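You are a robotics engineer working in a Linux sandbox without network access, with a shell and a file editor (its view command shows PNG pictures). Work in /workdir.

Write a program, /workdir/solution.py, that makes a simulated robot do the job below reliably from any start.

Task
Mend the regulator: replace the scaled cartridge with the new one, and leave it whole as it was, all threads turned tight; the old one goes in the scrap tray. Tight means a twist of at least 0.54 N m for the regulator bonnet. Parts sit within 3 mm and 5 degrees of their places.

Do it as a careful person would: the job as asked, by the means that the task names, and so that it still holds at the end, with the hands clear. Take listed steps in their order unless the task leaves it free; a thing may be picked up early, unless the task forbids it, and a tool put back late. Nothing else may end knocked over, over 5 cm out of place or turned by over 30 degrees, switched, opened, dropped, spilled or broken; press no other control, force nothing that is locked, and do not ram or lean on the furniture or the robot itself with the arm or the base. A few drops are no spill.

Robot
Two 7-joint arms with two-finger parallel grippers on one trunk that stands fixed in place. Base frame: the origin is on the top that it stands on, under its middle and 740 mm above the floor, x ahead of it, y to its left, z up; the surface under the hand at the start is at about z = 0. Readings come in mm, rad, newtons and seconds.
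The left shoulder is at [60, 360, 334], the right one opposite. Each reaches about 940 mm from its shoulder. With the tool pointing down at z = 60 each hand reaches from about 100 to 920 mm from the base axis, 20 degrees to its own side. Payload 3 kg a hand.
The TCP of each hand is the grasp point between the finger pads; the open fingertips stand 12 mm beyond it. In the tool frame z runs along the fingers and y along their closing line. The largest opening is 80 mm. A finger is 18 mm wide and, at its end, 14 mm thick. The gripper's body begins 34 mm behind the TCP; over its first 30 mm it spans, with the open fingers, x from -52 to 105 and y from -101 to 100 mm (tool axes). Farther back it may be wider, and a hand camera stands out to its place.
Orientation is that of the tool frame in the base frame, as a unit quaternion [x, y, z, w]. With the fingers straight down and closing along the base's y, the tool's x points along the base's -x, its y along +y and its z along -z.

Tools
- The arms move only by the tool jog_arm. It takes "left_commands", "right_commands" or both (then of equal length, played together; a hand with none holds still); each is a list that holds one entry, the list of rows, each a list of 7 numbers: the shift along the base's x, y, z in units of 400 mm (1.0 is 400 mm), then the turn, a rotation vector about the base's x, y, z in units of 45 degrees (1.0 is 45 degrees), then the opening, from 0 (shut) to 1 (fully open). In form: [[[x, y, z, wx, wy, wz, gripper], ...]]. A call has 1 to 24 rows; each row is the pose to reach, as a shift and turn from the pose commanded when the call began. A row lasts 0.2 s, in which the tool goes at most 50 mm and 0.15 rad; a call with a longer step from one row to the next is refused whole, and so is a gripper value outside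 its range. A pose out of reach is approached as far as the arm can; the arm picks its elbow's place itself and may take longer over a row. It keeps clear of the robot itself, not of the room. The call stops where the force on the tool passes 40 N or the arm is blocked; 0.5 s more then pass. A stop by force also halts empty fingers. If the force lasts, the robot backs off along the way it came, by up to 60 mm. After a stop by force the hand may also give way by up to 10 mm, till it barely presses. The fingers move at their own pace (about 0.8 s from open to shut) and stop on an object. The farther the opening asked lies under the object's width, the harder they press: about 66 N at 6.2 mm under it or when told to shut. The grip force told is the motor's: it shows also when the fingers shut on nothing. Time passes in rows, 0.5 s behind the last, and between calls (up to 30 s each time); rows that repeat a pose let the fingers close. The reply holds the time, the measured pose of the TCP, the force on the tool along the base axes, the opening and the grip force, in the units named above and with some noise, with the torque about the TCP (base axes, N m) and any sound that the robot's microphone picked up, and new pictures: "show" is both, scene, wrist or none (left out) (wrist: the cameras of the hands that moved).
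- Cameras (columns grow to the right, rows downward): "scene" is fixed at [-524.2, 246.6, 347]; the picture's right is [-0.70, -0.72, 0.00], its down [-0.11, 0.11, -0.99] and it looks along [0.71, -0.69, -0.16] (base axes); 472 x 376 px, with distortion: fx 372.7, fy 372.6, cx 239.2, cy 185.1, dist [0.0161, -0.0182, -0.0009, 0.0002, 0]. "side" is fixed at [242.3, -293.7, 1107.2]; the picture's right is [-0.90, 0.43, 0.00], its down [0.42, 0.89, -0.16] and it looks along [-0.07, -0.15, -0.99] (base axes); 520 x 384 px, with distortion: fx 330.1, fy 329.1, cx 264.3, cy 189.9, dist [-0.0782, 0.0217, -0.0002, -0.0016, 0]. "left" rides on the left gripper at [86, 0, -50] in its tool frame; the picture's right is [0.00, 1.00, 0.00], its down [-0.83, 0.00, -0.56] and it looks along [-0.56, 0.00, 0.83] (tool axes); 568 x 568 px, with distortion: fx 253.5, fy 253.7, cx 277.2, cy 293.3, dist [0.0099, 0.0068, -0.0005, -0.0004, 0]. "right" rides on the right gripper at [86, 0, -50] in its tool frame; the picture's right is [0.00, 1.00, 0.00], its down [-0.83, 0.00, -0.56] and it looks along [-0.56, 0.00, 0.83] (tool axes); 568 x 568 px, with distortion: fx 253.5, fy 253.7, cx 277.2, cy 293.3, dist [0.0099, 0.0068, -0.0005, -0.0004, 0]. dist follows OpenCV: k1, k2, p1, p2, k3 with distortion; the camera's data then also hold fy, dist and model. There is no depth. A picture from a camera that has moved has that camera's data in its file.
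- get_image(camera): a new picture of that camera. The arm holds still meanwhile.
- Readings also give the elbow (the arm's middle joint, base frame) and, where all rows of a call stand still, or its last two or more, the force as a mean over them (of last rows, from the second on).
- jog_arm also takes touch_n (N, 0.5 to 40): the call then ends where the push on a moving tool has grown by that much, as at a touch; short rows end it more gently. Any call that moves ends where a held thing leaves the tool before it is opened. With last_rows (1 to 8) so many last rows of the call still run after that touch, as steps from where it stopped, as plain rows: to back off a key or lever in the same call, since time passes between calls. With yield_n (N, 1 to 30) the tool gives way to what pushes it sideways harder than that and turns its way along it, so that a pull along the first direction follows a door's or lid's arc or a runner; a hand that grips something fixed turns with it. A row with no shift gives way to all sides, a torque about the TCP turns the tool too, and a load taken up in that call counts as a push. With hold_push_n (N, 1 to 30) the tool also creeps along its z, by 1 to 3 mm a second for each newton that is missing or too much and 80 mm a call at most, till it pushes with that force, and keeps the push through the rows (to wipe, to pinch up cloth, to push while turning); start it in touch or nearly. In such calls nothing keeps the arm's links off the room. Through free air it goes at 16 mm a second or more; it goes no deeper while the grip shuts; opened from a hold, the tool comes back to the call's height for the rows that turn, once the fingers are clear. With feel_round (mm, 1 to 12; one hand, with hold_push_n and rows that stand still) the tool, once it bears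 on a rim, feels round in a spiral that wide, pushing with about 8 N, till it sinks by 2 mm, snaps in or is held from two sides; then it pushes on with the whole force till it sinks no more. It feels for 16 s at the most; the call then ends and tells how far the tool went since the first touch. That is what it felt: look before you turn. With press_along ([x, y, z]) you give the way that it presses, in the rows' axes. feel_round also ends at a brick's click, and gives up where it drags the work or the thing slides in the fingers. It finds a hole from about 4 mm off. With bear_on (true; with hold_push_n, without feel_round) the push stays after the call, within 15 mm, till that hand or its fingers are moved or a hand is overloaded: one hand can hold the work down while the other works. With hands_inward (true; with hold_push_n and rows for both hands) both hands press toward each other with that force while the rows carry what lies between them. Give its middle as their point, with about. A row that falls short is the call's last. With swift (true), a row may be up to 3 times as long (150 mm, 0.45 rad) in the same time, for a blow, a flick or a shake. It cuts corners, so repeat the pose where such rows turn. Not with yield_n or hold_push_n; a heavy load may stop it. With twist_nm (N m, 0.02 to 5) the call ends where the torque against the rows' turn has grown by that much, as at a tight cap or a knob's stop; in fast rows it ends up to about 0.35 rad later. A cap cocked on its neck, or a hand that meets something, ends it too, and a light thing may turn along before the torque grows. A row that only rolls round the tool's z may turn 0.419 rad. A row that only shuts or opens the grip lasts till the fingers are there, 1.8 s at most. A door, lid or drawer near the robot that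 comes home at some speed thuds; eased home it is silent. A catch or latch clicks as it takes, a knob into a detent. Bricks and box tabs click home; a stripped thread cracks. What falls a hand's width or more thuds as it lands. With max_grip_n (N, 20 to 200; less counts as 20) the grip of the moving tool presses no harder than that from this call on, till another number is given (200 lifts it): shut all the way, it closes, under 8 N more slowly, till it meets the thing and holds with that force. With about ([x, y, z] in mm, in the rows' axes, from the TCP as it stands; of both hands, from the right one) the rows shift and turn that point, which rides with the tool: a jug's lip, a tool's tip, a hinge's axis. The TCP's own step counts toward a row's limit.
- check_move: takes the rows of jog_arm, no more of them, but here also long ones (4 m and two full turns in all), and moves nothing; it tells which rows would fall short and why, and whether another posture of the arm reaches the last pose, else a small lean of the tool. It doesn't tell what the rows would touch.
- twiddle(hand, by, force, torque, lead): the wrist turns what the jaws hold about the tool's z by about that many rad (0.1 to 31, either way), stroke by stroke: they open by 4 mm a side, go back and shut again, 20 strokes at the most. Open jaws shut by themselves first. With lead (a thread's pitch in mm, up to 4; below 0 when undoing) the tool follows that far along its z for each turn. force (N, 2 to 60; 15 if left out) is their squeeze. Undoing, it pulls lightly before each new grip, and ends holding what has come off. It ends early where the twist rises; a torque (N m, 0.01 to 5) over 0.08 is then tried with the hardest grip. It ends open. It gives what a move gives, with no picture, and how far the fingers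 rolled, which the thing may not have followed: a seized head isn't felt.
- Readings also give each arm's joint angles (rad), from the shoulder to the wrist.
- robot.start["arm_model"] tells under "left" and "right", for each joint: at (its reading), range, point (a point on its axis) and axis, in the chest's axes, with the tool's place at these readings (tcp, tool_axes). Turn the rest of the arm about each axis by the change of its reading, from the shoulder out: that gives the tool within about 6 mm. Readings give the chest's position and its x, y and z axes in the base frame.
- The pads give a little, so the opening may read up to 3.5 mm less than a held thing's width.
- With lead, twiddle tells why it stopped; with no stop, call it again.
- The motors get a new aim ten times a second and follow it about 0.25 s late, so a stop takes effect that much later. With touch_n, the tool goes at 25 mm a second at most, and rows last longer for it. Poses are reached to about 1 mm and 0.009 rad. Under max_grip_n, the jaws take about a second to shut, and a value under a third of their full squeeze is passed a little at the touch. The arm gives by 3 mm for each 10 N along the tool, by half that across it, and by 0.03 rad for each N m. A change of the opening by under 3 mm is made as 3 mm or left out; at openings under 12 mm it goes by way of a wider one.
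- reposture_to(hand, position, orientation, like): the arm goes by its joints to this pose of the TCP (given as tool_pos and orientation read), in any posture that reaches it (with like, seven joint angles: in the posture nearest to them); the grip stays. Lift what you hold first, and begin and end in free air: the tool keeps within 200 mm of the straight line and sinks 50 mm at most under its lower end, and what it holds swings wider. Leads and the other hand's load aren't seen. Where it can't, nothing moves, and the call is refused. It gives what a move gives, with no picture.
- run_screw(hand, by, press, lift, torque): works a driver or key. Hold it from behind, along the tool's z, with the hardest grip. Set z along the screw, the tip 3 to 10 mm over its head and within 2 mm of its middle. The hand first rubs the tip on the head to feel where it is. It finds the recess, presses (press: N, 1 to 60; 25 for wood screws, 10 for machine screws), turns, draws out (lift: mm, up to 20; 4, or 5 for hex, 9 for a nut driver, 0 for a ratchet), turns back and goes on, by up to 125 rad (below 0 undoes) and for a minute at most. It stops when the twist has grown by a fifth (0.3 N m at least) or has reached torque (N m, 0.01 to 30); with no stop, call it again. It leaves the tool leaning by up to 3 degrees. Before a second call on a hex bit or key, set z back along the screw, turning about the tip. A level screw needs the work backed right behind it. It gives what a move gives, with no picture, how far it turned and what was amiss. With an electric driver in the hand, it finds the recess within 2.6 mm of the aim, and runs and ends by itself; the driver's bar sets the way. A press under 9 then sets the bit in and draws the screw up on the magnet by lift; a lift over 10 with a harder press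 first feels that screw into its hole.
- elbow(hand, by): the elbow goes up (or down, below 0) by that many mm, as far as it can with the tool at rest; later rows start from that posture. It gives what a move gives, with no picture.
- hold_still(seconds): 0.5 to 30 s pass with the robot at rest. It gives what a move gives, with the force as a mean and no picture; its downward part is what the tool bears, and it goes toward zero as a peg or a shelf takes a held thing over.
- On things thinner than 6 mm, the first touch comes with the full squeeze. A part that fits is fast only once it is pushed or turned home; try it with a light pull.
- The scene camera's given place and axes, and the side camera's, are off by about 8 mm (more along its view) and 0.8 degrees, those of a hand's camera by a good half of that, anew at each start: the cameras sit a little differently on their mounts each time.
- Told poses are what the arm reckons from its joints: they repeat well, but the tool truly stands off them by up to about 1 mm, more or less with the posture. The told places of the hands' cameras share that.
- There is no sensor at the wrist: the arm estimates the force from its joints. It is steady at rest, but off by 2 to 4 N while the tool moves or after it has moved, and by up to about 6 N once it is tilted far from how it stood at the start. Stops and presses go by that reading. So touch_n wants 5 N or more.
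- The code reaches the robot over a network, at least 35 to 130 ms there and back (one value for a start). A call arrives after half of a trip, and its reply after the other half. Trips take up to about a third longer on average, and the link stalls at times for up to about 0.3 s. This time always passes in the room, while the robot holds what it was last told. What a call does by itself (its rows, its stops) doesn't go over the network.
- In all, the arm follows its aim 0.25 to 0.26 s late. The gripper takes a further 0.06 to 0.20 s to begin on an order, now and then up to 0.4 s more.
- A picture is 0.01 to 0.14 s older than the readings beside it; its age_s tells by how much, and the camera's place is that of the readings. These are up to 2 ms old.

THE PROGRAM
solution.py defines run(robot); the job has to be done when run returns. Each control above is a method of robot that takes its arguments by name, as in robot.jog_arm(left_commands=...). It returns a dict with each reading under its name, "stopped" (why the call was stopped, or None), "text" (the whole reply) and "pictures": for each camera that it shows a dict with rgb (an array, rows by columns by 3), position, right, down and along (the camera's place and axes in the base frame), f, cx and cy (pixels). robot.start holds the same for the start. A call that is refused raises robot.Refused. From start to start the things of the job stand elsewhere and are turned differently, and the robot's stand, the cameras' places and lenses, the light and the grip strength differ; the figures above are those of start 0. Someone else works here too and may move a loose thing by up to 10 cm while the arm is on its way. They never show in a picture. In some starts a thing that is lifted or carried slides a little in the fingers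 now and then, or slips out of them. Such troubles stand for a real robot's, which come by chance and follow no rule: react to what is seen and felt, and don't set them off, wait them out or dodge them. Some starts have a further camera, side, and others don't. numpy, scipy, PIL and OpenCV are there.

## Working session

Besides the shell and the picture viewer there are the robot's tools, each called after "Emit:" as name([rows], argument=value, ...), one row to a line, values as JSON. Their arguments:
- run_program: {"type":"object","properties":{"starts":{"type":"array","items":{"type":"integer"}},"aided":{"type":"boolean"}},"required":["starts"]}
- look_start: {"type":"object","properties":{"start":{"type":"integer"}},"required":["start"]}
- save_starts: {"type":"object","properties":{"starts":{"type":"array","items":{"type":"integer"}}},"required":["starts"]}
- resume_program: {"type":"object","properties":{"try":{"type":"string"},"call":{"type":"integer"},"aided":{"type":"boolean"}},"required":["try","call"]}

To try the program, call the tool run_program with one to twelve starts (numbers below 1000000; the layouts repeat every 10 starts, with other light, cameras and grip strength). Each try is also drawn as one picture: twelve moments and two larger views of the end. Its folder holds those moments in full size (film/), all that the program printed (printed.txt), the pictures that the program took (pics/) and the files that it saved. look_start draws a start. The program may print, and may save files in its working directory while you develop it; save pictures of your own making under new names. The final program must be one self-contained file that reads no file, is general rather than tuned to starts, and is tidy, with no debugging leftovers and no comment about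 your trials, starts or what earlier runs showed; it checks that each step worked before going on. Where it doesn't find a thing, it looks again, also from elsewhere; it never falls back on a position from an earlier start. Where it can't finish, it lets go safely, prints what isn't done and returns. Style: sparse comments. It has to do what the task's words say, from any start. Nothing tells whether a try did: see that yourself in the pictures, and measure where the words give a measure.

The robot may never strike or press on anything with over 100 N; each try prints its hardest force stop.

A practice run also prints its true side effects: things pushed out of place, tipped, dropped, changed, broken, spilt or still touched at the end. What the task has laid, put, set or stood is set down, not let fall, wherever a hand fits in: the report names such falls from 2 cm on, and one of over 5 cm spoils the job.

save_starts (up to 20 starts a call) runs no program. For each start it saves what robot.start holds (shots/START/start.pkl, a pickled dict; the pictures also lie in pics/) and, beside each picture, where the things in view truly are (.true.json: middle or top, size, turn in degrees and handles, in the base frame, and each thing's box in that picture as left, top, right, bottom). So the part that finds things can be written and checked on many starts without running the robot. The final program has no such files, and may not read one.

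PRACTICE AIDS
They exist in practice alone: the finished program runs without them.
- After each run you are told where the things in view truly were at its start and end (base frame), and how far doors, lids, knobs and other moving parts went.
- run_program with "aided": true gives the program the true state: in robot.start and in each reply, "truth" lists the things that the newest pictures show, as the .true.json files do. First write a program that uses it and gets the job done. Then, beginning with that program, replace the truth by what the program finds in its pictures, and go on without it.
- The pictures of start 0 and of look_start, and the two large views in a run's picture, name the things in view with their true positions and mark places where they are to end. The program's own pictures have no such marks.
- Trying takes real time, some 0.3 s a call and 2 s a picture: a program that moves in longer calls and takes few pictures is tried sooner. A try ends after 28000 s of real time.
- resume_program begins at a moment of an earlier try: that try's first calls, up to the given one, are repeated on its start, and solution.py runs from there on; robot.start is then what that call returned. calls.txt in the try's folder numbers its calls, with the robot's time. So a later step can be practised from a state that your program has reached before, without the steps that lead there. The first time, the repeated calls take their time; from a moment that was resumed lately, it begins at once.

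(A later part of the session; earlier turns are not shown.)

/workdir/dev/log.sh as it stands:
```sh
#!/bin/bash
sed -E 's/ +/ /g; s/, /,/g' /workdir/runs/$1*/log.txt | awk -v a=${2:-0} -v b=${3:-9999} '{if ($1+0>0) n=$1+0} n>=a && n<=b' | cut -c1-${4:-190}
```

```bash
cd /workdir; cat src/d_3bench.py; cat dev/hooks.py; cat dev/drop.py
```

```text
class Bench:
    """What is known of the bench and the things on it. places holds the loose parts, also those in the regulator."""
    CELL = 8

    def __init__(self, hands):
        self.fixed = {'stand': stand_shape([hand.arm for hand in hands])}
        self.cells = grid((200, 0), 1000, self.CELL)
        self.bare, self.seen = np.zeros((2, 2, *self.cells.shape[:2]), bool)
        self.clutter = np.zeros_like(self.bare[0])
        self.regulator = self.tray = self.leaflet = self.top = None
        self.places, self.stack, self.missing = {}, set(), {}

    @property
    def shapes(self):
        shapes = {**self.fixed, **{part.name: part_shape(part, place) for part, place in self.places.items()}}
        if self.regulator is not None:
            shapes['regulator'] = union(regulator_shape(self.regulator), *(shapes.pop(part.name) for part in self.stack))
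            shapes['walls'] = walls_shape(self.regulator)
        if self.tray is not None:
            shapes['tray'] = tray_shape(self.tray)
        if self.leaflet is not None:
            shapes['leaflet'] = leaflet_shape(self.leaflet)
        return shapes

    def apart(self, places, but=(), z=15):
        """How far places on the bench are from the known things."""
        return union(*(shape for name, shape in self.shapes.items() if name not in but))(np.insert(places, 2, z, -1))

    def way_out(self, part):
        """The small shift that takes a part farthest from the things that it is close to."""
        shifts = 2 * np.array(SEARCH)
        rooms = self.apart((middle_of(part, self.places[part]) + shifts)[:, :2], [part.name])
        return shifts[np.argmax(np.minimum(rooms, part.height / 2 + 8))]

    def in_sight(self, origin, places):
        way = np.linspace(np.insert(places, 2, 20, -1), origin, 40)[5:]
        return self.apart(way[..., :2], [part.name for part in self.places], way[..., 2]).min(0) > 8

    def inside(self, mask):
        """How deep each cell lies in a mask."""
        return np.minimum(cv2.distanceTransform(np.uint8(mask), cv2.DIST_L2, 3), len(mask)) * self.CELL

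    def lookup(self, table, places):
        cell = np.clip(np.round((places[..., :2] - self.cells[0, 0]) / self.CELL).astype(int), 0, len(table) - 1)
        return table[cell[..., 0], cell[..., 1]]

    def put(self, part, place):
        self.take(part)
        self.places[part] = place

    def seat(self, part, foot):
        self.put(part, Place(self.regulator[:2], 0.0, UPRIGHT, foot + part.hold))
        self.stack.add(part)

    def take(self, part):
        self.places.pop(part, None)
        self.missing.pop(part, None)
        self.stack.discard(part)

    def foot(self, part):
        return self.places[part].z - part.hold if part in self.stack else np.inf

    def lose(self, part, xy, stray=20):
        """A part that may have strayed onto the open regulator counts as standing high on it."""
        self.take(part)
        if norm(xy - self.regulator[:2]) < stray and BONNET not in self.stack:
            self.seat(part, part.seat + 30)
        self.missing[part] = xy

    def carve(self, views):
        """Notes where the views show that there is nothing on the mat, and nothing a little above it."""
        for view, (level, z) in product(views, enumerate((0, 22))):
            pixels = view.project(np.insert(self.cells, 2, z, 2))
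            self.bare[level] |= view.sample(cv2.erode(view.layers['mat'] * view.clear, disc(1)), pixels) > 0.6
            self.seen[level] |= view.sample(view.clear, pixels) > 0.5
        self.clutter = binary_opening(self.clutter & ~self.bare.all(0), np.ones((2, 2)))
        side = self.inside(~self.clutter) - self.inside(self.clutter) + self.CELL * (self.clutter - 0.5)
        self.fixed['clutter'] = lambda p: prism(self.lookup(side, p), p[..., 2] - 28)

    def read(self, views):
        """Maps the bare mat and looks for the large things; True if all of them are found."""
        self.regulator = self.tray = self.leaflet = None
        self.carve(views)
        _, labels, stats, _ = cv2.connectedComponentsWithStats(cv2.morphologyEx(np.uint8(self.bare[0]), cv2.MORPH_OPEN, disc(2)))
        areas = stats[1:, cv2.CC_STAT_AREA]
        if not len(areas):
            return False
        mat = np.uint8(np.isin(labels, 1 + np.nonzero(areas > 0.15 * areas.max())[0]))
        self.top = cv2.fillConvexPoly(np.zeros_like(mat), cv2.convexHull(cv2.findNonZero(mat)), 1) > 0
        depth = self.inside(self.top & ~self.bare[0]) * self.seen[0]

        def find(look, deep, yaws, least):
            score, pose = search(views, look, self.cells[(depth > deep) & (self.apart(self.cells, ['walls']) > 30)], yaws)
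            near = grid(pose, 8, 4).reshape(-1, 2)
            return search(views, look, near, pose[2] + np.linspace(-0.1, 0.1, 5))[1] if score > least else None
        self.regulator = find(REGULATOR_LOOK, 25, np.arange(24) * np.pi / 24 - np.pi / 2, 0.36)
        self.leaflet = find(LEAFLET_LOOK, 50, np.arange(48) * TURN / 48, 0.25)
        if self.leaflet is not None:
            self.leaflet = trace(views, leaflet_rim, self.leaflet, ('white', 'mat'), (12, 6, 4))[0]
            if self.regulator is not None and (self.leaflet - self.regulator)[:2] @ axis_of(self.regulator[2], 0)[:2] < 0:
                self.regulator[2] += np.pi
        self.tray = find(TRAY_LOOK, 25, np.arange(12) * np.pi / 12, 0.55)
        return all(pose is not None for pose in (self.regulator, self.tray, self.leaflet))

    def note_clutter(self, views):
        """Whatever else these views show on the mat counts as a low obstacle."""
        unknown = (self.inside(self.top) > 30) & (self.apart(self.cells) > 20) & (norm(self.cells - self.places[NEW].xy) > 60)
        cells = self.cells[unknown]
        for view in views:
            shown = view.sample(view.clear, view.project(np.insert(cells, 2, 0, 1))[:, None])[:, 0] > 0.5
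            self.clutter[unknown] |= shown & self.in_sight(view.origin, cells)
        self.carve(views)

    def see_regulator(self, views):
        """Places the regulator more closely by its base plate."""
        places = grid(self.regulator, 16, 2).reshape(-1, 2)
        _, pose = search(views, REGULATOR_LOOK, places, self.regulator[2] + np.linspace(-0.1, 0.1, 5))
        pose, share = trace(views, plate_rim, pose, ('grey', 'mat'), (14, 8, 4, 3))
        if share < 0.15 or norm(pose[:2] - self.regulator[:2]) > 25:
            raise Trouble('the regulator is not seen clearly')
        self.move_regulator(pose)

    def move_regulator(self, pose):
        self.regulator = pose
        for part in self.stack:
            self.places[part] = self.places[part]._replace(xy=pose[:2])

    def see_tray(self, view):
        """Places the tray afresh, unless the hand's load hides it."""
        if view.sample(view.clear, view.project(np.insert(grid(self.tray, 55, 11), 2, 20, -1))).mean() < 0.7:
            return
        places = grid(self.tray, 132, 4).reshape(-1, 2)
        score, pose = search([view], TRAY_LOOK, places, self.tray[2] + np.linspace(-0.75, 0.75, 13))
        if score < 0.3:
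            raise Trouble('the scrap tray is not where it was')
        self.tray = pose

    def explain(self, view, part):
        """Tells in a view the things that are unknown, or may be the part, from the ground on which it may show."""
        heights = np.r_[0:80:10, 80:min(280, view.origin[2] - 30):25][:, None, None, None]
        points = view.origin + view.rays * (heights - view.origin[2]) / np.minimum(view.rays[..., 2:], -0.05)
        met = {name: np.array([shape(level) < 2 for level in points]) for name, shape in self.shapes.items() if name != part.name}
        off = ~self.lookup(self.top, points[0])
        covered = view.full_size(np.any(list(met.values()), (0, 1)) | off)
        hidden = view.full_size(np.any([hits[4 if name == 'leaflet' else 1:].any(0) for name, hits in met.items()], 0) | off)
        view.clear = np.minimum(view.clear, 1 - view.full_size(np.any([hits[6:] for hits in met.values()], (0, 1))))
        unknown = np.maximum(view.closed(view.layers['thing'], 9) * (1 - covered), view.layers[part.colour] * (1 - hidden))
        view.layers['unknown'] = cv2.morphologyEx(unknown, cv2.MORPH_OPEN, disc(0.5 + 4.5 * view.scale))
        view.layers['ground'] = np.maximum(view.layers['mat'], 0.7 * np.maximum(hidden, covered * (1 - unknown)))

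    def seek(self, part, views, near, reach, stances, yaws=ANY_YAW, shunned=()):
        """The best score and Place for a part within reach of a place; it may also be on the regulator's plate or in the tray."""
        for view in views:
            self.explain(view, part)
        places = grid(near, reach, 4).reshape(-1, 2)
        places = places[self.lookup(self.top, places)]
        places = places[(self.apart(places, [part.name]) > -8) & np.all([norm(places - xy) > 40 for xy in shunned], 0)]
        floor = RAISED * (union(regulator_shape(self.regulator), tray_shape(self.tray))(np.insert(places, 2, 2, 1)) < 0)
        return max((find_part(views, part, [(rise, z + level) for rise, z in stances], places[floor == level], yaws)
                    for level in np.unique(floor)), key=lambda found: found[0], default=(0.0, None))

    def identify(self, part, views, near):
        """The score, Place and kind of what looks like a part; it may be another one that has been knocked there."""
        score, place = self.seek(part, views, near, 80, part.stances)
        found = [(score, place, part)]
        for other, was in self.places.items():
            if place and other not in self.stack and other.radius >= part.radius:
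                stayed, _ = self.seek(other, views, was.xy, 8, other.stances)
                score, there = self.seek(other, views, place.xy, 56, other.stances)
                if score > max(stayed, 0.5) and norm(middle_of(other, there) - middle_of(part, place)) < 30:
                    found.append((score - 0.1, there, other))
        return max(found, key=lambda entry: entry[0])

    def is_bare(self, view, xy):
        pixels = view.project(np.insert(grid(xy, 40, 5), 2, 0, -1))
        return (view.sample(view.layers['thing'] * view.clear, pixels) > 0.95).mean() < 0.12

    def spots(self, hands):
        """Places to park a part, those first that have the most free room round them for these hands."""
        shapes = self.shapes
        cells = self.cells[::2, ::2][((self.inside(self.bare.all(0)) > 60) & (self.apart(self.cells) > 60))[::2, ::2]]
        tall = union(*(shapes[name] for name in ('stand', 'walls', 'leaflet') if name in shapes))
        ease = [tall(np.insert(cells, 2, 150, 1)) - 110, self.apart(cells) - 10, self.lookup(self.inside(self.top), cells)]
        for hand in hands:
            reach = norm(cells - hand.arm.shoulder[:2])
            ease += [reach - 260, 800 - reach]
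        return cells[np.argsort(norm(cells - self.regulator[:2]) / 10 - np.minimum(np.min(ease, 0), 115))]

# ---------------- development hooks ----------------
import pickle as _pk, time as _tm, traceback as _tb, inspect as _in
np.set_printoptions(precision=2, suppress=True, linewidth=220)
SEEN = {}
_LOG = open('log.txt', 'w', buffering=1)
_print = print
EVENTS = []
def log(*a): _print(*a, file=_LOG)
def event(*a): log('!!', *a); EVENTS.append(' '.join(map(str, a))[:170])
def print(*a): event('PRINT', *a)
class Spy:
    def __init__(s, robot):
        s._r = robot; s.start = robot.start; s.Refused = robot.Refused; s.n = 0; s.k = 0; s.last = dict(robot.start); s.t0 = _tm.process_time(); s.held = {}
        s.see(robot.start)
        _pk.dump(robot.start, open('p00.pkl', 'wb'))
    def see(s, r):
        t = r.get('truth') or []
        for x in (t['things'] if isinstance(t, dict) else t):
            if x['name'] == 'scrap tray' and 'top' not in x: continue
            old = SEEN.get(x['name']); c = np.array(x.get('centre', x.get('top')))
            near = min(norm(c - s.last[h+'_tool_pos']) for h in ('left', 'right'))
            if old and near > 45 and x['name'] not in s.held and norm(c - old.get('centre', old.get('top'))) > 3 and old.get('near', 99) > 45:
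                event(s.n, 'MOVED', x['name'], old.get('centre', old.get('top')), c, x.get('tilt'))
            SEEN[x['name']] = {**x, 'near': near, 'n': s.n}
    def __getattr__(s, name):
        def f(**kw):
            s.n += 1
            who = '>'.join(fr.function for fr in reversed(_in.stack(0)[1:10]) if fr.function not in ('call', 'jog', 'run', 'shift', 'toward', '<module>', 'f', '_run', 'main', 'step', 'attempt', '<genexpr>', '<lambda>', '_run_code', '_run_module_as_main', 'set_opening', 'look', 'look_round'))
            cpu = _tm.process_time() - s.t0
            try: r = getattr(s._r, name)(**kw)
            except Exception as e:
                s.n -= 1; s.t0 = _tm.process_time()
                event(s.n, who[-30:], 'REFUSED', e); log('    ', kw.get('hand'), s.last.get(kw.get('hand', '')+'_joint angles'), np.round(kw.get('like', []), 3).tolist()); raise
            s.t0 = _tm.process_time()
            if name == 'get_image':
                s.k += 1; s.see(r)
                _pk.dump({'pic': r['pictures'][kw['camera']], 'cam': kw['camera'], 'read': {k: v for k, v in s.last.items() if k not in ('pictures', 'truth')}, 'truth': r.get('truth'), 'seen': SEEN, 'who': who}, open('p%02d.pkl' % s.k, 'wb'))
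                log(s.n, who[-40:], 'PIC p%02d' % s.k, 'cpu%.1f' % cpu if cpu > 1 else ''); return r
            s.last.update(r); s.see(r)
            h = kw.get('hand') or ('left' if 'left_commands' in kw else 'right')
            R = Rotation.from_quat(r[h+'_orientation']).as_matrix()
            extra = [x for x in r['text'].split('\n') if x and not x.startswith(('head ', 'left_', 'right_', 'chest', 'clock', 'left joints', 'right joints', 'stops so far', 'stopped', 'head pan'))]
            dev = 'dev %.2f' % abs(np.array(r[h+'_joint angles']) - kw['like']).max() if 'like' in kw else ''
            held, now = '', {}
            if r[h+'_finger_force'] > 10:
                for k, t in SEEN.items():
                    if 'centre' in t and ('cartridge' in k or 'regulator' in k) and t['n'] == s.n:
                        d = np.array(t['centre']) - r[h+'_tool_pos']
                        if norm(d) < 36 and abs(t['size'][0] - {0: 40, 1: 24, 2: 54}[int(np.searchsorted([20, 29], r[h+'_finger_gap']))]) < 3:
                            held += '[%s %s t%s]' % (k[-6:], np.round(d @ R, 0), t.get('tilt')); now[k] = d @ R
                            if k in s.held and norm(now[k] - s.held[k]) > 2.2 and 'screw' not in who: event(s.n, who[-25:], 'SLID', k, s.held[k], now[k], 't', t.get('tilt'))
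            s.held = now
            stop = str(r['stopped'] or '')
            if stop and 'as much as was asked' not in stop and 'by the amount asked' not in stop: event(s.n, who[-25:], stop[:130])
            if extra: event(s.n, who[-25:], extra)
            log(s.n, who[-40:], h[0], 't%.0f' % r['clock'], 'cpu%.1f' % cpu if cpu > 1 else '', r[h+'_tool_pos'], 'y%.1f' % np.degrees(np.arctan2(-R[0,1], R[1,1])), 'F', r[h+'_force'], 'T', r[h+'_ft_torque'][2], 'g', r[h+'_finger_gap'], dev, held, 'STOP' if stop else '')
            return r
        return f
_init = Trouble.__init__
def _ti(s, *a): _init(s, *a); event(SPY[0].n, 'TROUBLE', a[0]) if not isinstance(s, Refusal) else None
Trouble.__init__ = _ti
def _wrap(obj, name, fmt):
    f = getattr(obj, name) if not isinstance(obj, dict) else obj[name]
    def g(*a, **k):
        r = f(*a, **k); log('   #', name, *fmt(r, *a)); return r
    setattr(obj, name, g) if not isinstance(obj, dict) else obj.__setitem__(name, g)
def _tr(part):
    t = [v for k, v in SEEN.items() if part.name.replace('old', 'scaled') in k]
    return ('true', t[0].get('centre'), t[0].get('tilt'), t[0].get('yaw')) if t else ()
_wrap(globals(), 'find_part', lambda r, v, part, *a: (part.name, '%.2f' % r[0], r[1] and np.r_[r[1].xy, r[1].yaw, r[1].rise], *_tr(part)))
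_wrap(globals(), 'trace', lambda r, *a: (r[0], '%.2f' % r[1]))
_wrap(Job, 'station', lambda r, s, hand, pos, *a: (hand.name[0], pos, 'yaw %.2f lean %.2f sweep %.1f room %.0f' % r[2:]))
_wrap(Bench, 'read', lambda r, s, *a: (r, s.regulator, s.tray, s.leaflet))
_wrap(Bench, 'see_tray', lambda r, s, *a: (r, s.tray))
SPY = []
_run = run
def run(robot):
    SPY.append(Spy(robot))
    try: _run(SPY[0]); event('END t%.0f calls %d cpu %.0f' % (SPY[0].last['clock'], SPY[0].n, _tm.process_time()))
    except Exception as e: log(_tb.format_exc()); event('EXC', repr(e), [f.name for f in _tb.extract_tb(e.__traceback__)][-5:])
    for e in EVENTS[-6:]: _print(e)

# ---------------- practice only: lets go of each carried part once ----------------
_DONE = set(); _RNG = []; WHICH = globals().get('WHICH', ('take_bonnet_off', 'take_spring_out', 'scrap_old', 'fit_new', 'fit_spring', 'screw_on'))
def _step_name():
    names = [f.function for f in _in.stack(0)]
    return next((n for n in ('take_bonnet_off', 'take_spring_out', 'scrap_old', 'fit_new', 'screw_on', 'fit_spring') if n in names), None)
def _maybe(hand, way, chance):
    if not _RNG: _RNG.append(np.random.default_rng(int(np.asarray(hand.robot.start['pictures']['left']['rgb'], int).sum())))
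    name = _step_name()
    if hand.part and name in WHICH and name not in _DONE and _RNG[0].random() < chance:
        _DONE.add(name); event(SPY[0].n, 'INJECT', hand.part.name, hand.pos)
        way = np.array(way, float); n = 4; wait = _RNG[0].integers(0, 3)
        rows = [[*map(float, way * (k + 1) / n / 400), 0, 0, 0, 0 if k < wait else (hand.gap + 9) / 80] for k in range(n)]
        r = hand.robot.jog_arm(**{hand.name + '_commands': [rows]}); hand.readings.update(r); hand.aim, hand.aim_rot = hand.pos, hand.rot
        hand.robot.hold_still(seconds=2)
        hand.set_opening(0)
_hstep = Hand.step
def _hs(hand, planner, q):
    way = hand.arm.pose(q)[0] - hand.pos
    _maybe(hand, unit(way) * min(norm(way), 110), 0.5)
    return _hstep(hand, planner, q)
Hand.step = _hs
_jrise = Job.rise
def _jr(job, hand):
    if hand.part and hand.pos[2] < 140:
        hand.go(at(hand.aim, 140), hand.aim_rot, within=5)
        _maybe(hand, (0, 0, 70), 0.3)
    return _jrise(job, hand)
Job.rise = _jr
_jfind = Job.find
def _jf(job, part, near):
    try: _jfind(job, part, near)
    finally:
        p = job.bench.places.get(part); t = [v for k, v in SEEN.items() if part.name.replace('old', 'scaled') in k and 'spanner' not in k][0]
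        event(SPY[0].n, 'FIND', part.name, p and np.round(at(p.xy, p.z) + (part.height / 2 - part.hold) * axis_of(p.yaw, p.rise)), p and '%.1f' % p.rise, 'true', t['centre'], t['tilt'], 'n', t['n'], 'rel', np.round((t['centre'] - at(job.bench.regulator, 0)) @ spin(job.bench.regulator[2])))
Job.find = _jf
```

```bash
cd /workdir; dev/log.sh 044_start244 50 135 220; ls runs/044_start244 | head -50
```

```text
50 take_bonnet_off>unscrew>regrip>go l t136 [301.5,-149.6,125.2] y89.1 F [0.0,-0.9,0.8] T 0.04 g 57.8 
51 take_bonnet_off>unscrew>regrip>grip l t138 [301.4,-149.5,125.1] y89.2 F [-0.1,-0.9,1.0] T 0.04 g 33.8 
52 take_bonnet_off>unscrew l t141 [301.5,-149.1,126.5] y-121.7 F [-1.7,-1.6,-2.7] T -0.11 g 33.8 
53 take_bonnet_off>unscrew l t143 [301.5,-149.2,126.4] y-121.7 F [-2.6,0.6,1.2] T -0.03 g 33.8 STOP
54 take_bonnet_off>unscrew>regrip>open l t144 [301.5,-149.2,126.4] y-121.7 F [-2.1,0.3,1.1] T 0.04 g 57.8 
55 take_bonnet_off>unscrew>regrip>go l t149 [301.2,-150.1,126.2] y89.4 F [1.7,0.3,0.9] T 0.0 g 57.8 
56 take_bonnet_off>unscrew>regrip>grip l t150 [301.4,-150.1,126.1] y89.4 F [1.7,-0.1,0.8] T -0.02 g 33.8 
57 take_bonnet_off>unscrew l t153 [301.8,-148.8,127.1] y-121.4 F [2.1,2.6,-2.1] T -0.01 g 33.8 
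58 take_bonnet_off>unscrew l t154 [301.8,-148.8,127.1] y-121.4 F [1.7,3.1,-0.2] T -0.01 g 33.8 STOP
59 take_bonnet_off>unscrew>regrip>open l t156 [300.9,-149.6,127.0] y-121.8 F [-0.2,-1.7,0.8] T -0.12 g 57.8 
60 take_bonnet_off>unscrew>regrip>go l t161 [300.0,-150.2,126.9] y88.9 F [0.5,-0.2,0.9] T -0.22 g 57.8 
61 take_bonnet_off>unscrew>regrip>grip l t162 [301.2,-149.9,126.5] y89.0 F [2.1,-1.7,1.9] T -0.01 g 33.8 
62 take_bonnet_off>unscrew l t166 [301.1,-149.1,128.2] y-121.6 F [1.3,0.6,-0.1] T -0.05 g 33.8 
63 take_bonnet_off>unscrew l t168 [300.4,-150.6,140.8] y-122.0 F [-1.3,-0.8,-1.9] T -0.04 g 33.8 
!! 64 onnet_off>unscrew>rise>go stopped in row 4 (left hand): the held thing left the tool; the commanded pose is now the measured one
64 take_bonnet_off>unscrew>rise>go l t169 [300.8,-149.9,215.7] y-122.0 F [-0.5,-1.5,-0.2] T -0.02 g 0.0 STOP
!! 64 TROUBLE the bonnet slipped out of the fingers
 # station l [ 301.31 -149.38 159. ] yaw -2.13 lean 0.00 sweep 0.0 room 37
65 take_bonnet_off>recall>probe l t171 [300.8,-149.9,215.6] y-122.0 F [-0.1,-1.4,0.0] T -0.02 g 0.0 
66 ake_bonnet_off>recall>probe>visit>travel l t172 [301.7,-149.1,215.4] y-122.0 F [0.2,-2.3,0.5] T -0.17 g 0.0 dev 0.00 
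67 take_bonnet_off>recall>probe>descend>go l t174 [301.5,-149.4,200.9] y-122.0 F [-0.1,0.0,2.1] T 0.04 g 0.0 
68 take_bonnet_off>recall>probe>feel l t179 [301.1,-149.3,174.6] y-122.0 F [-0.3,-1.9,3.1] T 0.06 g 0.0 
69 take_bonnet_off>recall>probe>feel l t184 [300.8,-149.7,157.4] y-122.0 F [0.9,-0.9,2.4] T -0.05 g 0.0 
70 take_bonnet_off>recall>probe>feel l t187 [301.0,-149.5,151.1] y-122.0 F [-0.1,0.1,2.2] T 0.01 g 0.0 
71 take_bonnet_off>recall>probe>rise>go l t188 [301.4,-149.0,215.4] y-122.0 F [-0.5,-1.7,1.5] T -0.11 g 0.0 
 # station l [ 171.31 -149.38 400. ] yaw 0.00 lean 0.00 sweep 0.0 room 70
72 take_bonnet_off>recall>find>visit>travel l t192 [243.7,-160.7,310.3] y-60.5 F [1.3,-1.7,0.2] T -0.08 g 0.0 dev 0.04 
73 take_bonnet_off>recall>find>visit>travel l t194 [170.8,-149.2,400.1] y-0.1 F [0.3,-1.3,1.0] T -0.2 g 0.0 dev 0.01 
74 take_bonnet_off>recall>find PIC p07 
 # find_part bonnet 0.69 [ 201.31 -153.38 3.4 -0.21]
 # find_part bonnet 0.32 [ 253.31 -153.38 6.02 -0.21]
 # station l [ 146.31 -153.38 250. ] yaw 0.00 lean 0.00 sweep 0.0 room 4
 # station r [ 146.31 -153.38 250. ] yaw 0.00 lean 0.00 sweep 0.0 room 4
 # station l [ 71.31 -153.38 400. ] yaw 0.00 lean 0.00 sweep 0.0 room 30
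75 take_bonnet_off>recall>find>visit>travel l t199 cpu3.0 [136.4,-148.1,423.9] y0.3 F [0.0,-1.8,0.8] T -0.13 g 0.0 dev 0.00 
76 take_bonnet_off>recall>find>visit>travel l t200 [105.0,-148.5,426.8] y0.3 F [0.3,-1.6,2.4] T -0.14 g 0.0 dev 0.10 
77 take_bonnet_off>recall>find>visit>travel l t202 [71.1,-153.3,400.3] y-0.0 F [2.0,-1.9,2.3] T -0.08 g 0.0 dev 0.12 
78 take_bonnet_off>recall>find PIC p08 
 # station l [ 201.31 -208.38 250. ] yaw 1.57 lean 0.00 sweep 0.0 room 3
 # station r [ 201.31 -208.38 250. ] yaw 0.00 lean 0.00 sweep 0.0 room -inf
 # station l [ 201.31 -283.38 400. ] yaw 1.57 lean 0.00 sweep 0.0 room 31
79 take_bonnet_off>recall>find>visit>travel l t206 cpu1.6 [182.8,-190.9,451.8] y-26.1 F [-1.6,-1.7,1.9] T 0.14 g 0.0 dev 0.01 
80 take_bonnet_off>recall>find>visit>travel l t208 [185.6,-211.3,455.4] y-86.4 F [-1.0,0.2,-0.3] T -0.03 g 0.0 dev 0.02 
81 take_bonnet_off>recall>find>visit>travel l t210 [188.1,-234.3,446.8] y-147.5 F [-0.8,-1.6,1.7] T 0.03 g 0.0 dev 0.04 
82 take_bonnet_off>recall>find>visit>travel l t213 [193.0,-258.8,428.2] y151.4 F [-0.1,-0.6,1.3] T -0.1 g 0.0 dev 0.15 
83 take_bonnet_off>recall>find>visit>travel l t215 [201.2,-283.5,400.1] y89.9 F [0.5,-0.8,1.8] T 0.05 g 0.0 dev 0.11 
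84 take_bonnet_off>recall>find PIC p09 
 # find_part bonnet 0.57 [ 202.31 -152.38 3.4 -0.21]
 # find_part bonnet 0.27 [ 268.31 -149.38 -0.07 -0.21]
 # station l [ 301.31 -149.38 111. ] yaw 2.03 lean 0.00 sweep 0.0 room 57
 # station l [ 301.31 -149.38 111. ] yaw 2.03 lean 0.00 sweep 0.0 room 57
85 take_spring_out>lift>pick>approach>open l t220 cpu3.0 [201.3,-283.4,399.9] y90.0 F [0.6,-0.9,1.7] T 0.04 g 47.9 
86 ring_out>lift>pick>approach>visit>travel l t221 [398.4,-163.9,299.5] y129.7 F [-1.8,-0.2,1.4] T -0.05 g 47.9 dev 0.04 
87 ring_out>lift>pick>approach>visit>travel l t223 [301.2,-149.6,215.1] y116.2 F [0.0,-2.2,0.5] T -0.07 g 47.9 dev 0.09 
88 lift>pick>approach>descend>go l t226 [301.5,-149.4,140.0] y116.2 F [0.6,-0.5,0.7] T -0.01 g 47.9 
89 take_spring_out>lift>pick>approach>feel l t230 [301.1,-149.4,110.9] y116.4 F [0.1,-1.2,2.4] T -0.02 g 47.9 
90 take_spring_out>lift>pick>grip l t232 [301.1,-149.4,110.8] y115.9 F [0.0,-0.8,3.3] T -0.06 g 0.0 
91 take_spring_out>lift>pick>grip>open l t234 [301.1,-149.3,110.7] y115.9 F [0.0,-0.9,3.1] T -0.06 g 47.9 
!! 91 TROUBLE the fingers did not find the spring
92 recover>rise>go l t235 [301.6,-149.4,215.3] y115.9 F [-0.8,-1.9,-0.9] T -0.1 g 47.9 
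 # station l [ 301.31 -149.38 132. ] yaw 2.02 lean 0.00 sweep 0.0 room 23
93 take_spring_out>recall>probe l t238 [301.6,-149.4,214.9] y115.9 F [-0.9,-1.8,-0.8] T -0.1 g 0.0 
94 ake_spring_out>recall>probe>visit>travel l t238 [301.6,-149.5,214.9] y115.9 F [-1.1,1.1,0.9] T -0.02 g 0.0 dev 0.06 
95 take_spring_out>recall>probe>descend>go l t241 [301.3,-149.1,173.8] y115.9 F [-1.4,-1.1,2.9] T -0.15 g 0.0 
96 take_spring_out>recall>probe>feel l t246 [301.8,-149.5,147.8] y115.9 F [-0.8,-0.4,3.5] T -0.02 g 0.0 
97 take_spring_out>recall>probe>feel l t252 [301.2,-149.2,130.8] y115.9 F [-0.7,-2.3,3.4] T 0.0 g 0.0 
98 take_spring_out>recall>probe>feel l t255 [301.7,-149.4,124.2] y115.9 F [0.7,-1.0,3.2] T -0.13 g 0.0 
99 take_spring_out>recall>probe>rise>go l t256 [301.7,-149.1,215.3] y115.9 F [-0.5,-0.6,0.1] T -0.02 g 0.0 
 # station l [ 171.31 -149.38 400. ] yaw 0.00 lean 0.00 sweep 0.0 room 70
100 take_spring_out>recall>find>visit>travel l t259 [265.6,-160.1,259.4] y176.4 F [1.1,-1.1,0.0] T -0.1 g 0.0 dev 0.02 
101 take_spring_out>recall>find>visit>travel l t262 [231.5,-163.8,305.3] y-122.5 F [-0.6,-0.8,-0.3] T -0.02 g 0.0 dev 0.01 
102 take_spring_out>recall>find>visit>travel l t264 [200.2,-160.4,353.0] y-61.2 F [0.7,-0.2,1.7] T -0.08 g 0.0 dev 0.04 
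103 take_spring_out>recall>find>visit>travel l t266 [171.6,-149.1,400.1] y0.1 F [-2.1,-1.9,-1.3] T 0.0 g 0.0 dev 0.11 
104 take_spring_out>recall>find PIC p10 
 # find_part spring 0.08 [61.31 14.62 0. 1.57]
 # find_part spring 0.00 None
 # station l [ 301.31 -279.38 400. ] yaw 1.57 lean 0.00 sweep 0.0 room 34
105 take_spring_out>recall>find>visit>travel l t270 cpu1.5 [194.6,-181.1,407.8] y-53.7 F [-0.9,-0.2,0.4] T 0.08 g 0.0 dev 0.04 
106 take_spring_out>recall>find>visit>travel l t272 [218.9,-210.4,411.6] y-107.8 F [-0.7,0.3,1.9] T -0.18 g 0.0 dev 0.03 
107 take_spring_out>recall>find>visit>travel l t274 [245.1,-236.5,411.2] y-162.1 F [-0.3,0.7,1.0] T -0.04 g 0.0 dev 0.01 
108 take_spring_out>recall>find>visit>travel l t277 [271.9,-260.4,407.4] y144.3 F [-1.6,-0.5,0.4] T -0.22 g 0.0 dev 0.09 
109 take_spring_out>recall>find>visit>travel l t279 [301.0,-279.0,399.7] y90.0 F [-0.6,-2.8,1.0] T -0.19 g 0.0 dev 0.11 
110 take_spring_out>recall>find PIC p11 
 # find_part spring 0.54 [ 230.31 -389.38 0. 1.57]
 # find_part spring 0.00 None
 # station l [ 175.31 -389.38 250. ] yaw 0.00 lean 0.00 sweep 0.0 room -64
 # station r [ 175.31 -389.38 250. ] yaw 0.00 lean 0.00 sweep 0.0 room -inf
 # station l [ 100.31 -389.38 400. ] yaw 0.00 lean 0.00 sweep 0.0 room -61
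 # station r [ 100.31 -389.38 400. ] yaw 0.00 lean 0.00 sweep 0.0 room -inf
 # station l [ 230.31 -444.38 250. ] yaw 0.00 lean 0.00 sweep 0.0 room -inf
 # station r [ 230.31 -444.38 250. ] yaw 0.00 lean 0.00 sweep 0.0 room -inf
 # station l [ 230.31 -519.38 400. ] yaw 0.00 lean 0.00 sweep 0.0 room -inf
 # station r [ 230.31 -519.38 400. ] yaw 1.57 lean 0.00 sweep 0.0 room 68
111 recall>find>visit>retire>travel l t284 cpu3.1 [542.8,32.7,452.1] y144.3 F [-1.4,1.0,0.7] T -0.16 g 0.0 dev 0.06 
112 recall>find>visit>retire>travel l t287 [534.6,384.5,471.6] y-161.5 F [-0.8,-1.6,0.9] T -0.14 g 0.0 dev 0.01 
113 recall>find>visit>retire>travel l t288 [429.2,579.5,466.8] y-122.7 F [0.1,-1.7,-0.7] T -0.15 g 0.0 dev 0.01 
114 recall>find>visit>retire>travel l t289 [270.9,687.8,439.7] y-85.7 F [1.5,-2.6,1.9] T -0.21 g 0.0 dev 0.01 
115 take_spring_out>recall>find>visit>travel r t291 [314.4,-538.4,428.6] y135.5 F [-1.2,0.6,0.3] T 0.07 g 80.0 dev 0.01 
116 take_spring_out>recall>find>visit>travel r t293 [230.0,-519.1,399.9] y90.0 F [-1.6,1.4,0.3] T 0.02 g 80.0 dev 0.01 
117 take_spring_out>recall>find PIC p12 
 # station r [ 230.31 -334.38 250. ] yaw 0.00 lean 0.00 sweep 0.0 room -inf
 # station l [ 230.31 -334.38 250. ] yaw -1.57 lean 0.00 sweep 0.0 room -19
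 # station r [ 230.31 -259.38 400. ] yaw -1.57 lean 0.00 sweep 0.0 room 59
118 take_spring_out>recall>find>visit>travel r t297 cpu1.6 [256.0,-454.1,407.3] y45.2 F [-0.6,-0.5,-0.7] T -0.06 g 80.0 dev 0.01 
119 take_spring_out>recall>find>visit>travel r t299 [263.6,-385.2,409.5] y0.1 F [-1.1,-0.1,0.3] T -0.07 g 80.0 dev 0.01 
120 take_spring_out>recall>find>visit>travel r t301 [254.5,-319.3,407.4] y-44.6 F [-0.4,1.8,-0.7] T 0.03 g 80.0 dev 0.01 
121 take_spring_out>recall>find>visit>travel r t303 [230.6,-259.3,399.5] y-90.2 F [-1.0,1.0,0.3] T -0.02 g 80.0 dev 0.00 
122 take_spring_out>recall>find PIC p13 
 # find_part spring 0.18 [ 231.31 -391.38 0. 1.57]
 # find_part new cartridge 0.66 [ 382. -283. 0. 1.57]
 # find_part new cartridge 0.01 [ 263.31 -419.38 5.5 0.17]
 # find_part bonnet 0.56 [ 201.31 -153.38 3.4 -0.21]
 # find_part bonnet 0.03 [ 243.31 -399.38 2.88 -0.21]
 # station r [301.31 -19.38 400. ] yaw -1.57 lean 0.00 sweep 0.0 room 48
123 take_spring_out>recall>find>visit>travel r t312 cpu7.4 [267.9,-152.6,429.9] y-92.8 F [-2.0,0.6,-0.8] T 0.04 g 80.0 dev 0.04 
124 take_spring_out>recall>find>visit>travel r t314 [301.4,-19.5,399.9] y-90.1 F [-1.5,-0.1,0.5] T 0.1 g 80.0 dev 0.01 
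125 take_spring_out>recall>find PIC p14 
 # find_part spring 0.13 [ 249.31 -425.38 5.5 0. ]
 # find_part spring 0.12 [ 161.31 -685.38 0.26 0. ]
 # station r [ 431.31 -149.38 400. ] yaw 3.14 lean 0.00 sweep 0.0 room 94
126 take_spring_out>recall>find>visit>travel r t318 cpu2.0 [329.7,-42.4,405.0] y-36.4 F [-1.8,1.0,0.1] T -0.03 g 80.0 dev 0.03 
127 take_spring_out>recall>find>visit>travel r t320 [357.5,-66.9,407.1] y17.8 F [-0.8,1.0,-0.7] T 0.03 g 80.0 dev 0.03 
128 take_spring_out>recall>find>visit>travel r t322 [382.8,-92.8,407.8] y71.7 F [-1.2,-0.3,0.1] T 0.02 g 80.0 dev 0.05 
129 take_spring_out>recall>find>visit>travel r t324 [408.1,-120.7,405.5] y125.7 F [-1.1,-0.1,-0.4] T -0.06 g 80.0 dev 0.07 
130 take_spring_out>recall>find>visit>travel r t326 [431.3,-149.2,399.9] y-180.0 F [-2.1,1.5,0.8] T 0.06 g 80.0 dev 0.08 
131 take_spring_out>recall>find PIC p15 
 # find_part spring 0.14 [ 197.31 -413.38 3.67 0. ]
 # find_part spring 0.00 None
 # station r [ 171.31 -449.38 400. ] yaw 0.00 lean 0.00 sweep 0.0 room 45
132 take_spring_out>recall>find>visit>travel r t331 cpu1.7 [329.3,-372.1,436.5] y85.7 F [-1.3,1.9,0.7] T -0.12 g 80.0 dev 0.02 
133 take_spring_out>recall>find>visit>travel r t333 [171.1,-449.8,400.2] y-0.1 F [-0.4,1.2,1.0] T -0.05 g 80.0 dev 0.03 
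134 take_spring_out>recall>find PIC p16 
 # find_part spring 0.06 [ 233.31 -173.38 2.88 0. ]
 # find_part spring 0.00 None
 # station r [ 301.31 -579.38 400. ] yaw 1.57 lean 0.00 sweep 0.0 room 89
135 take_spring_out>recall>find>visit>travel r t337 cpu1.7 [232.5,-510.2,416.0] y45.3 F [-0.4,0.3,0.1] T -0.02 g 80.0 dev 0.03 
calls.txt
film
film.png
log.txt
p00.pkl
p01.pkl
p02.pkl
p03.pkl
p04.pkl
p05.pkl
p06.pkl
p07.pkl
p08.pkl
p09.pkl
p10.pkl
p11.pkl
p12.pkl
p13.pkl
p14.pkl
p15.pkl
p16.pkl
p17.pkl
p18.pkl
p19.pkl
p20.pkl
p21.pkl
p22.pkl
p23.pkl
p24.pkl
p25.pkl
p26.pkl
p27.pkl
p28.pkl
p29.pkl
p30.pkl
p31.pkl
p32.pkl
p33.pkl
p34.pkl
p35.pkl
p36.pkl
p37.pkl
pics
printed.txt
solution.py
```

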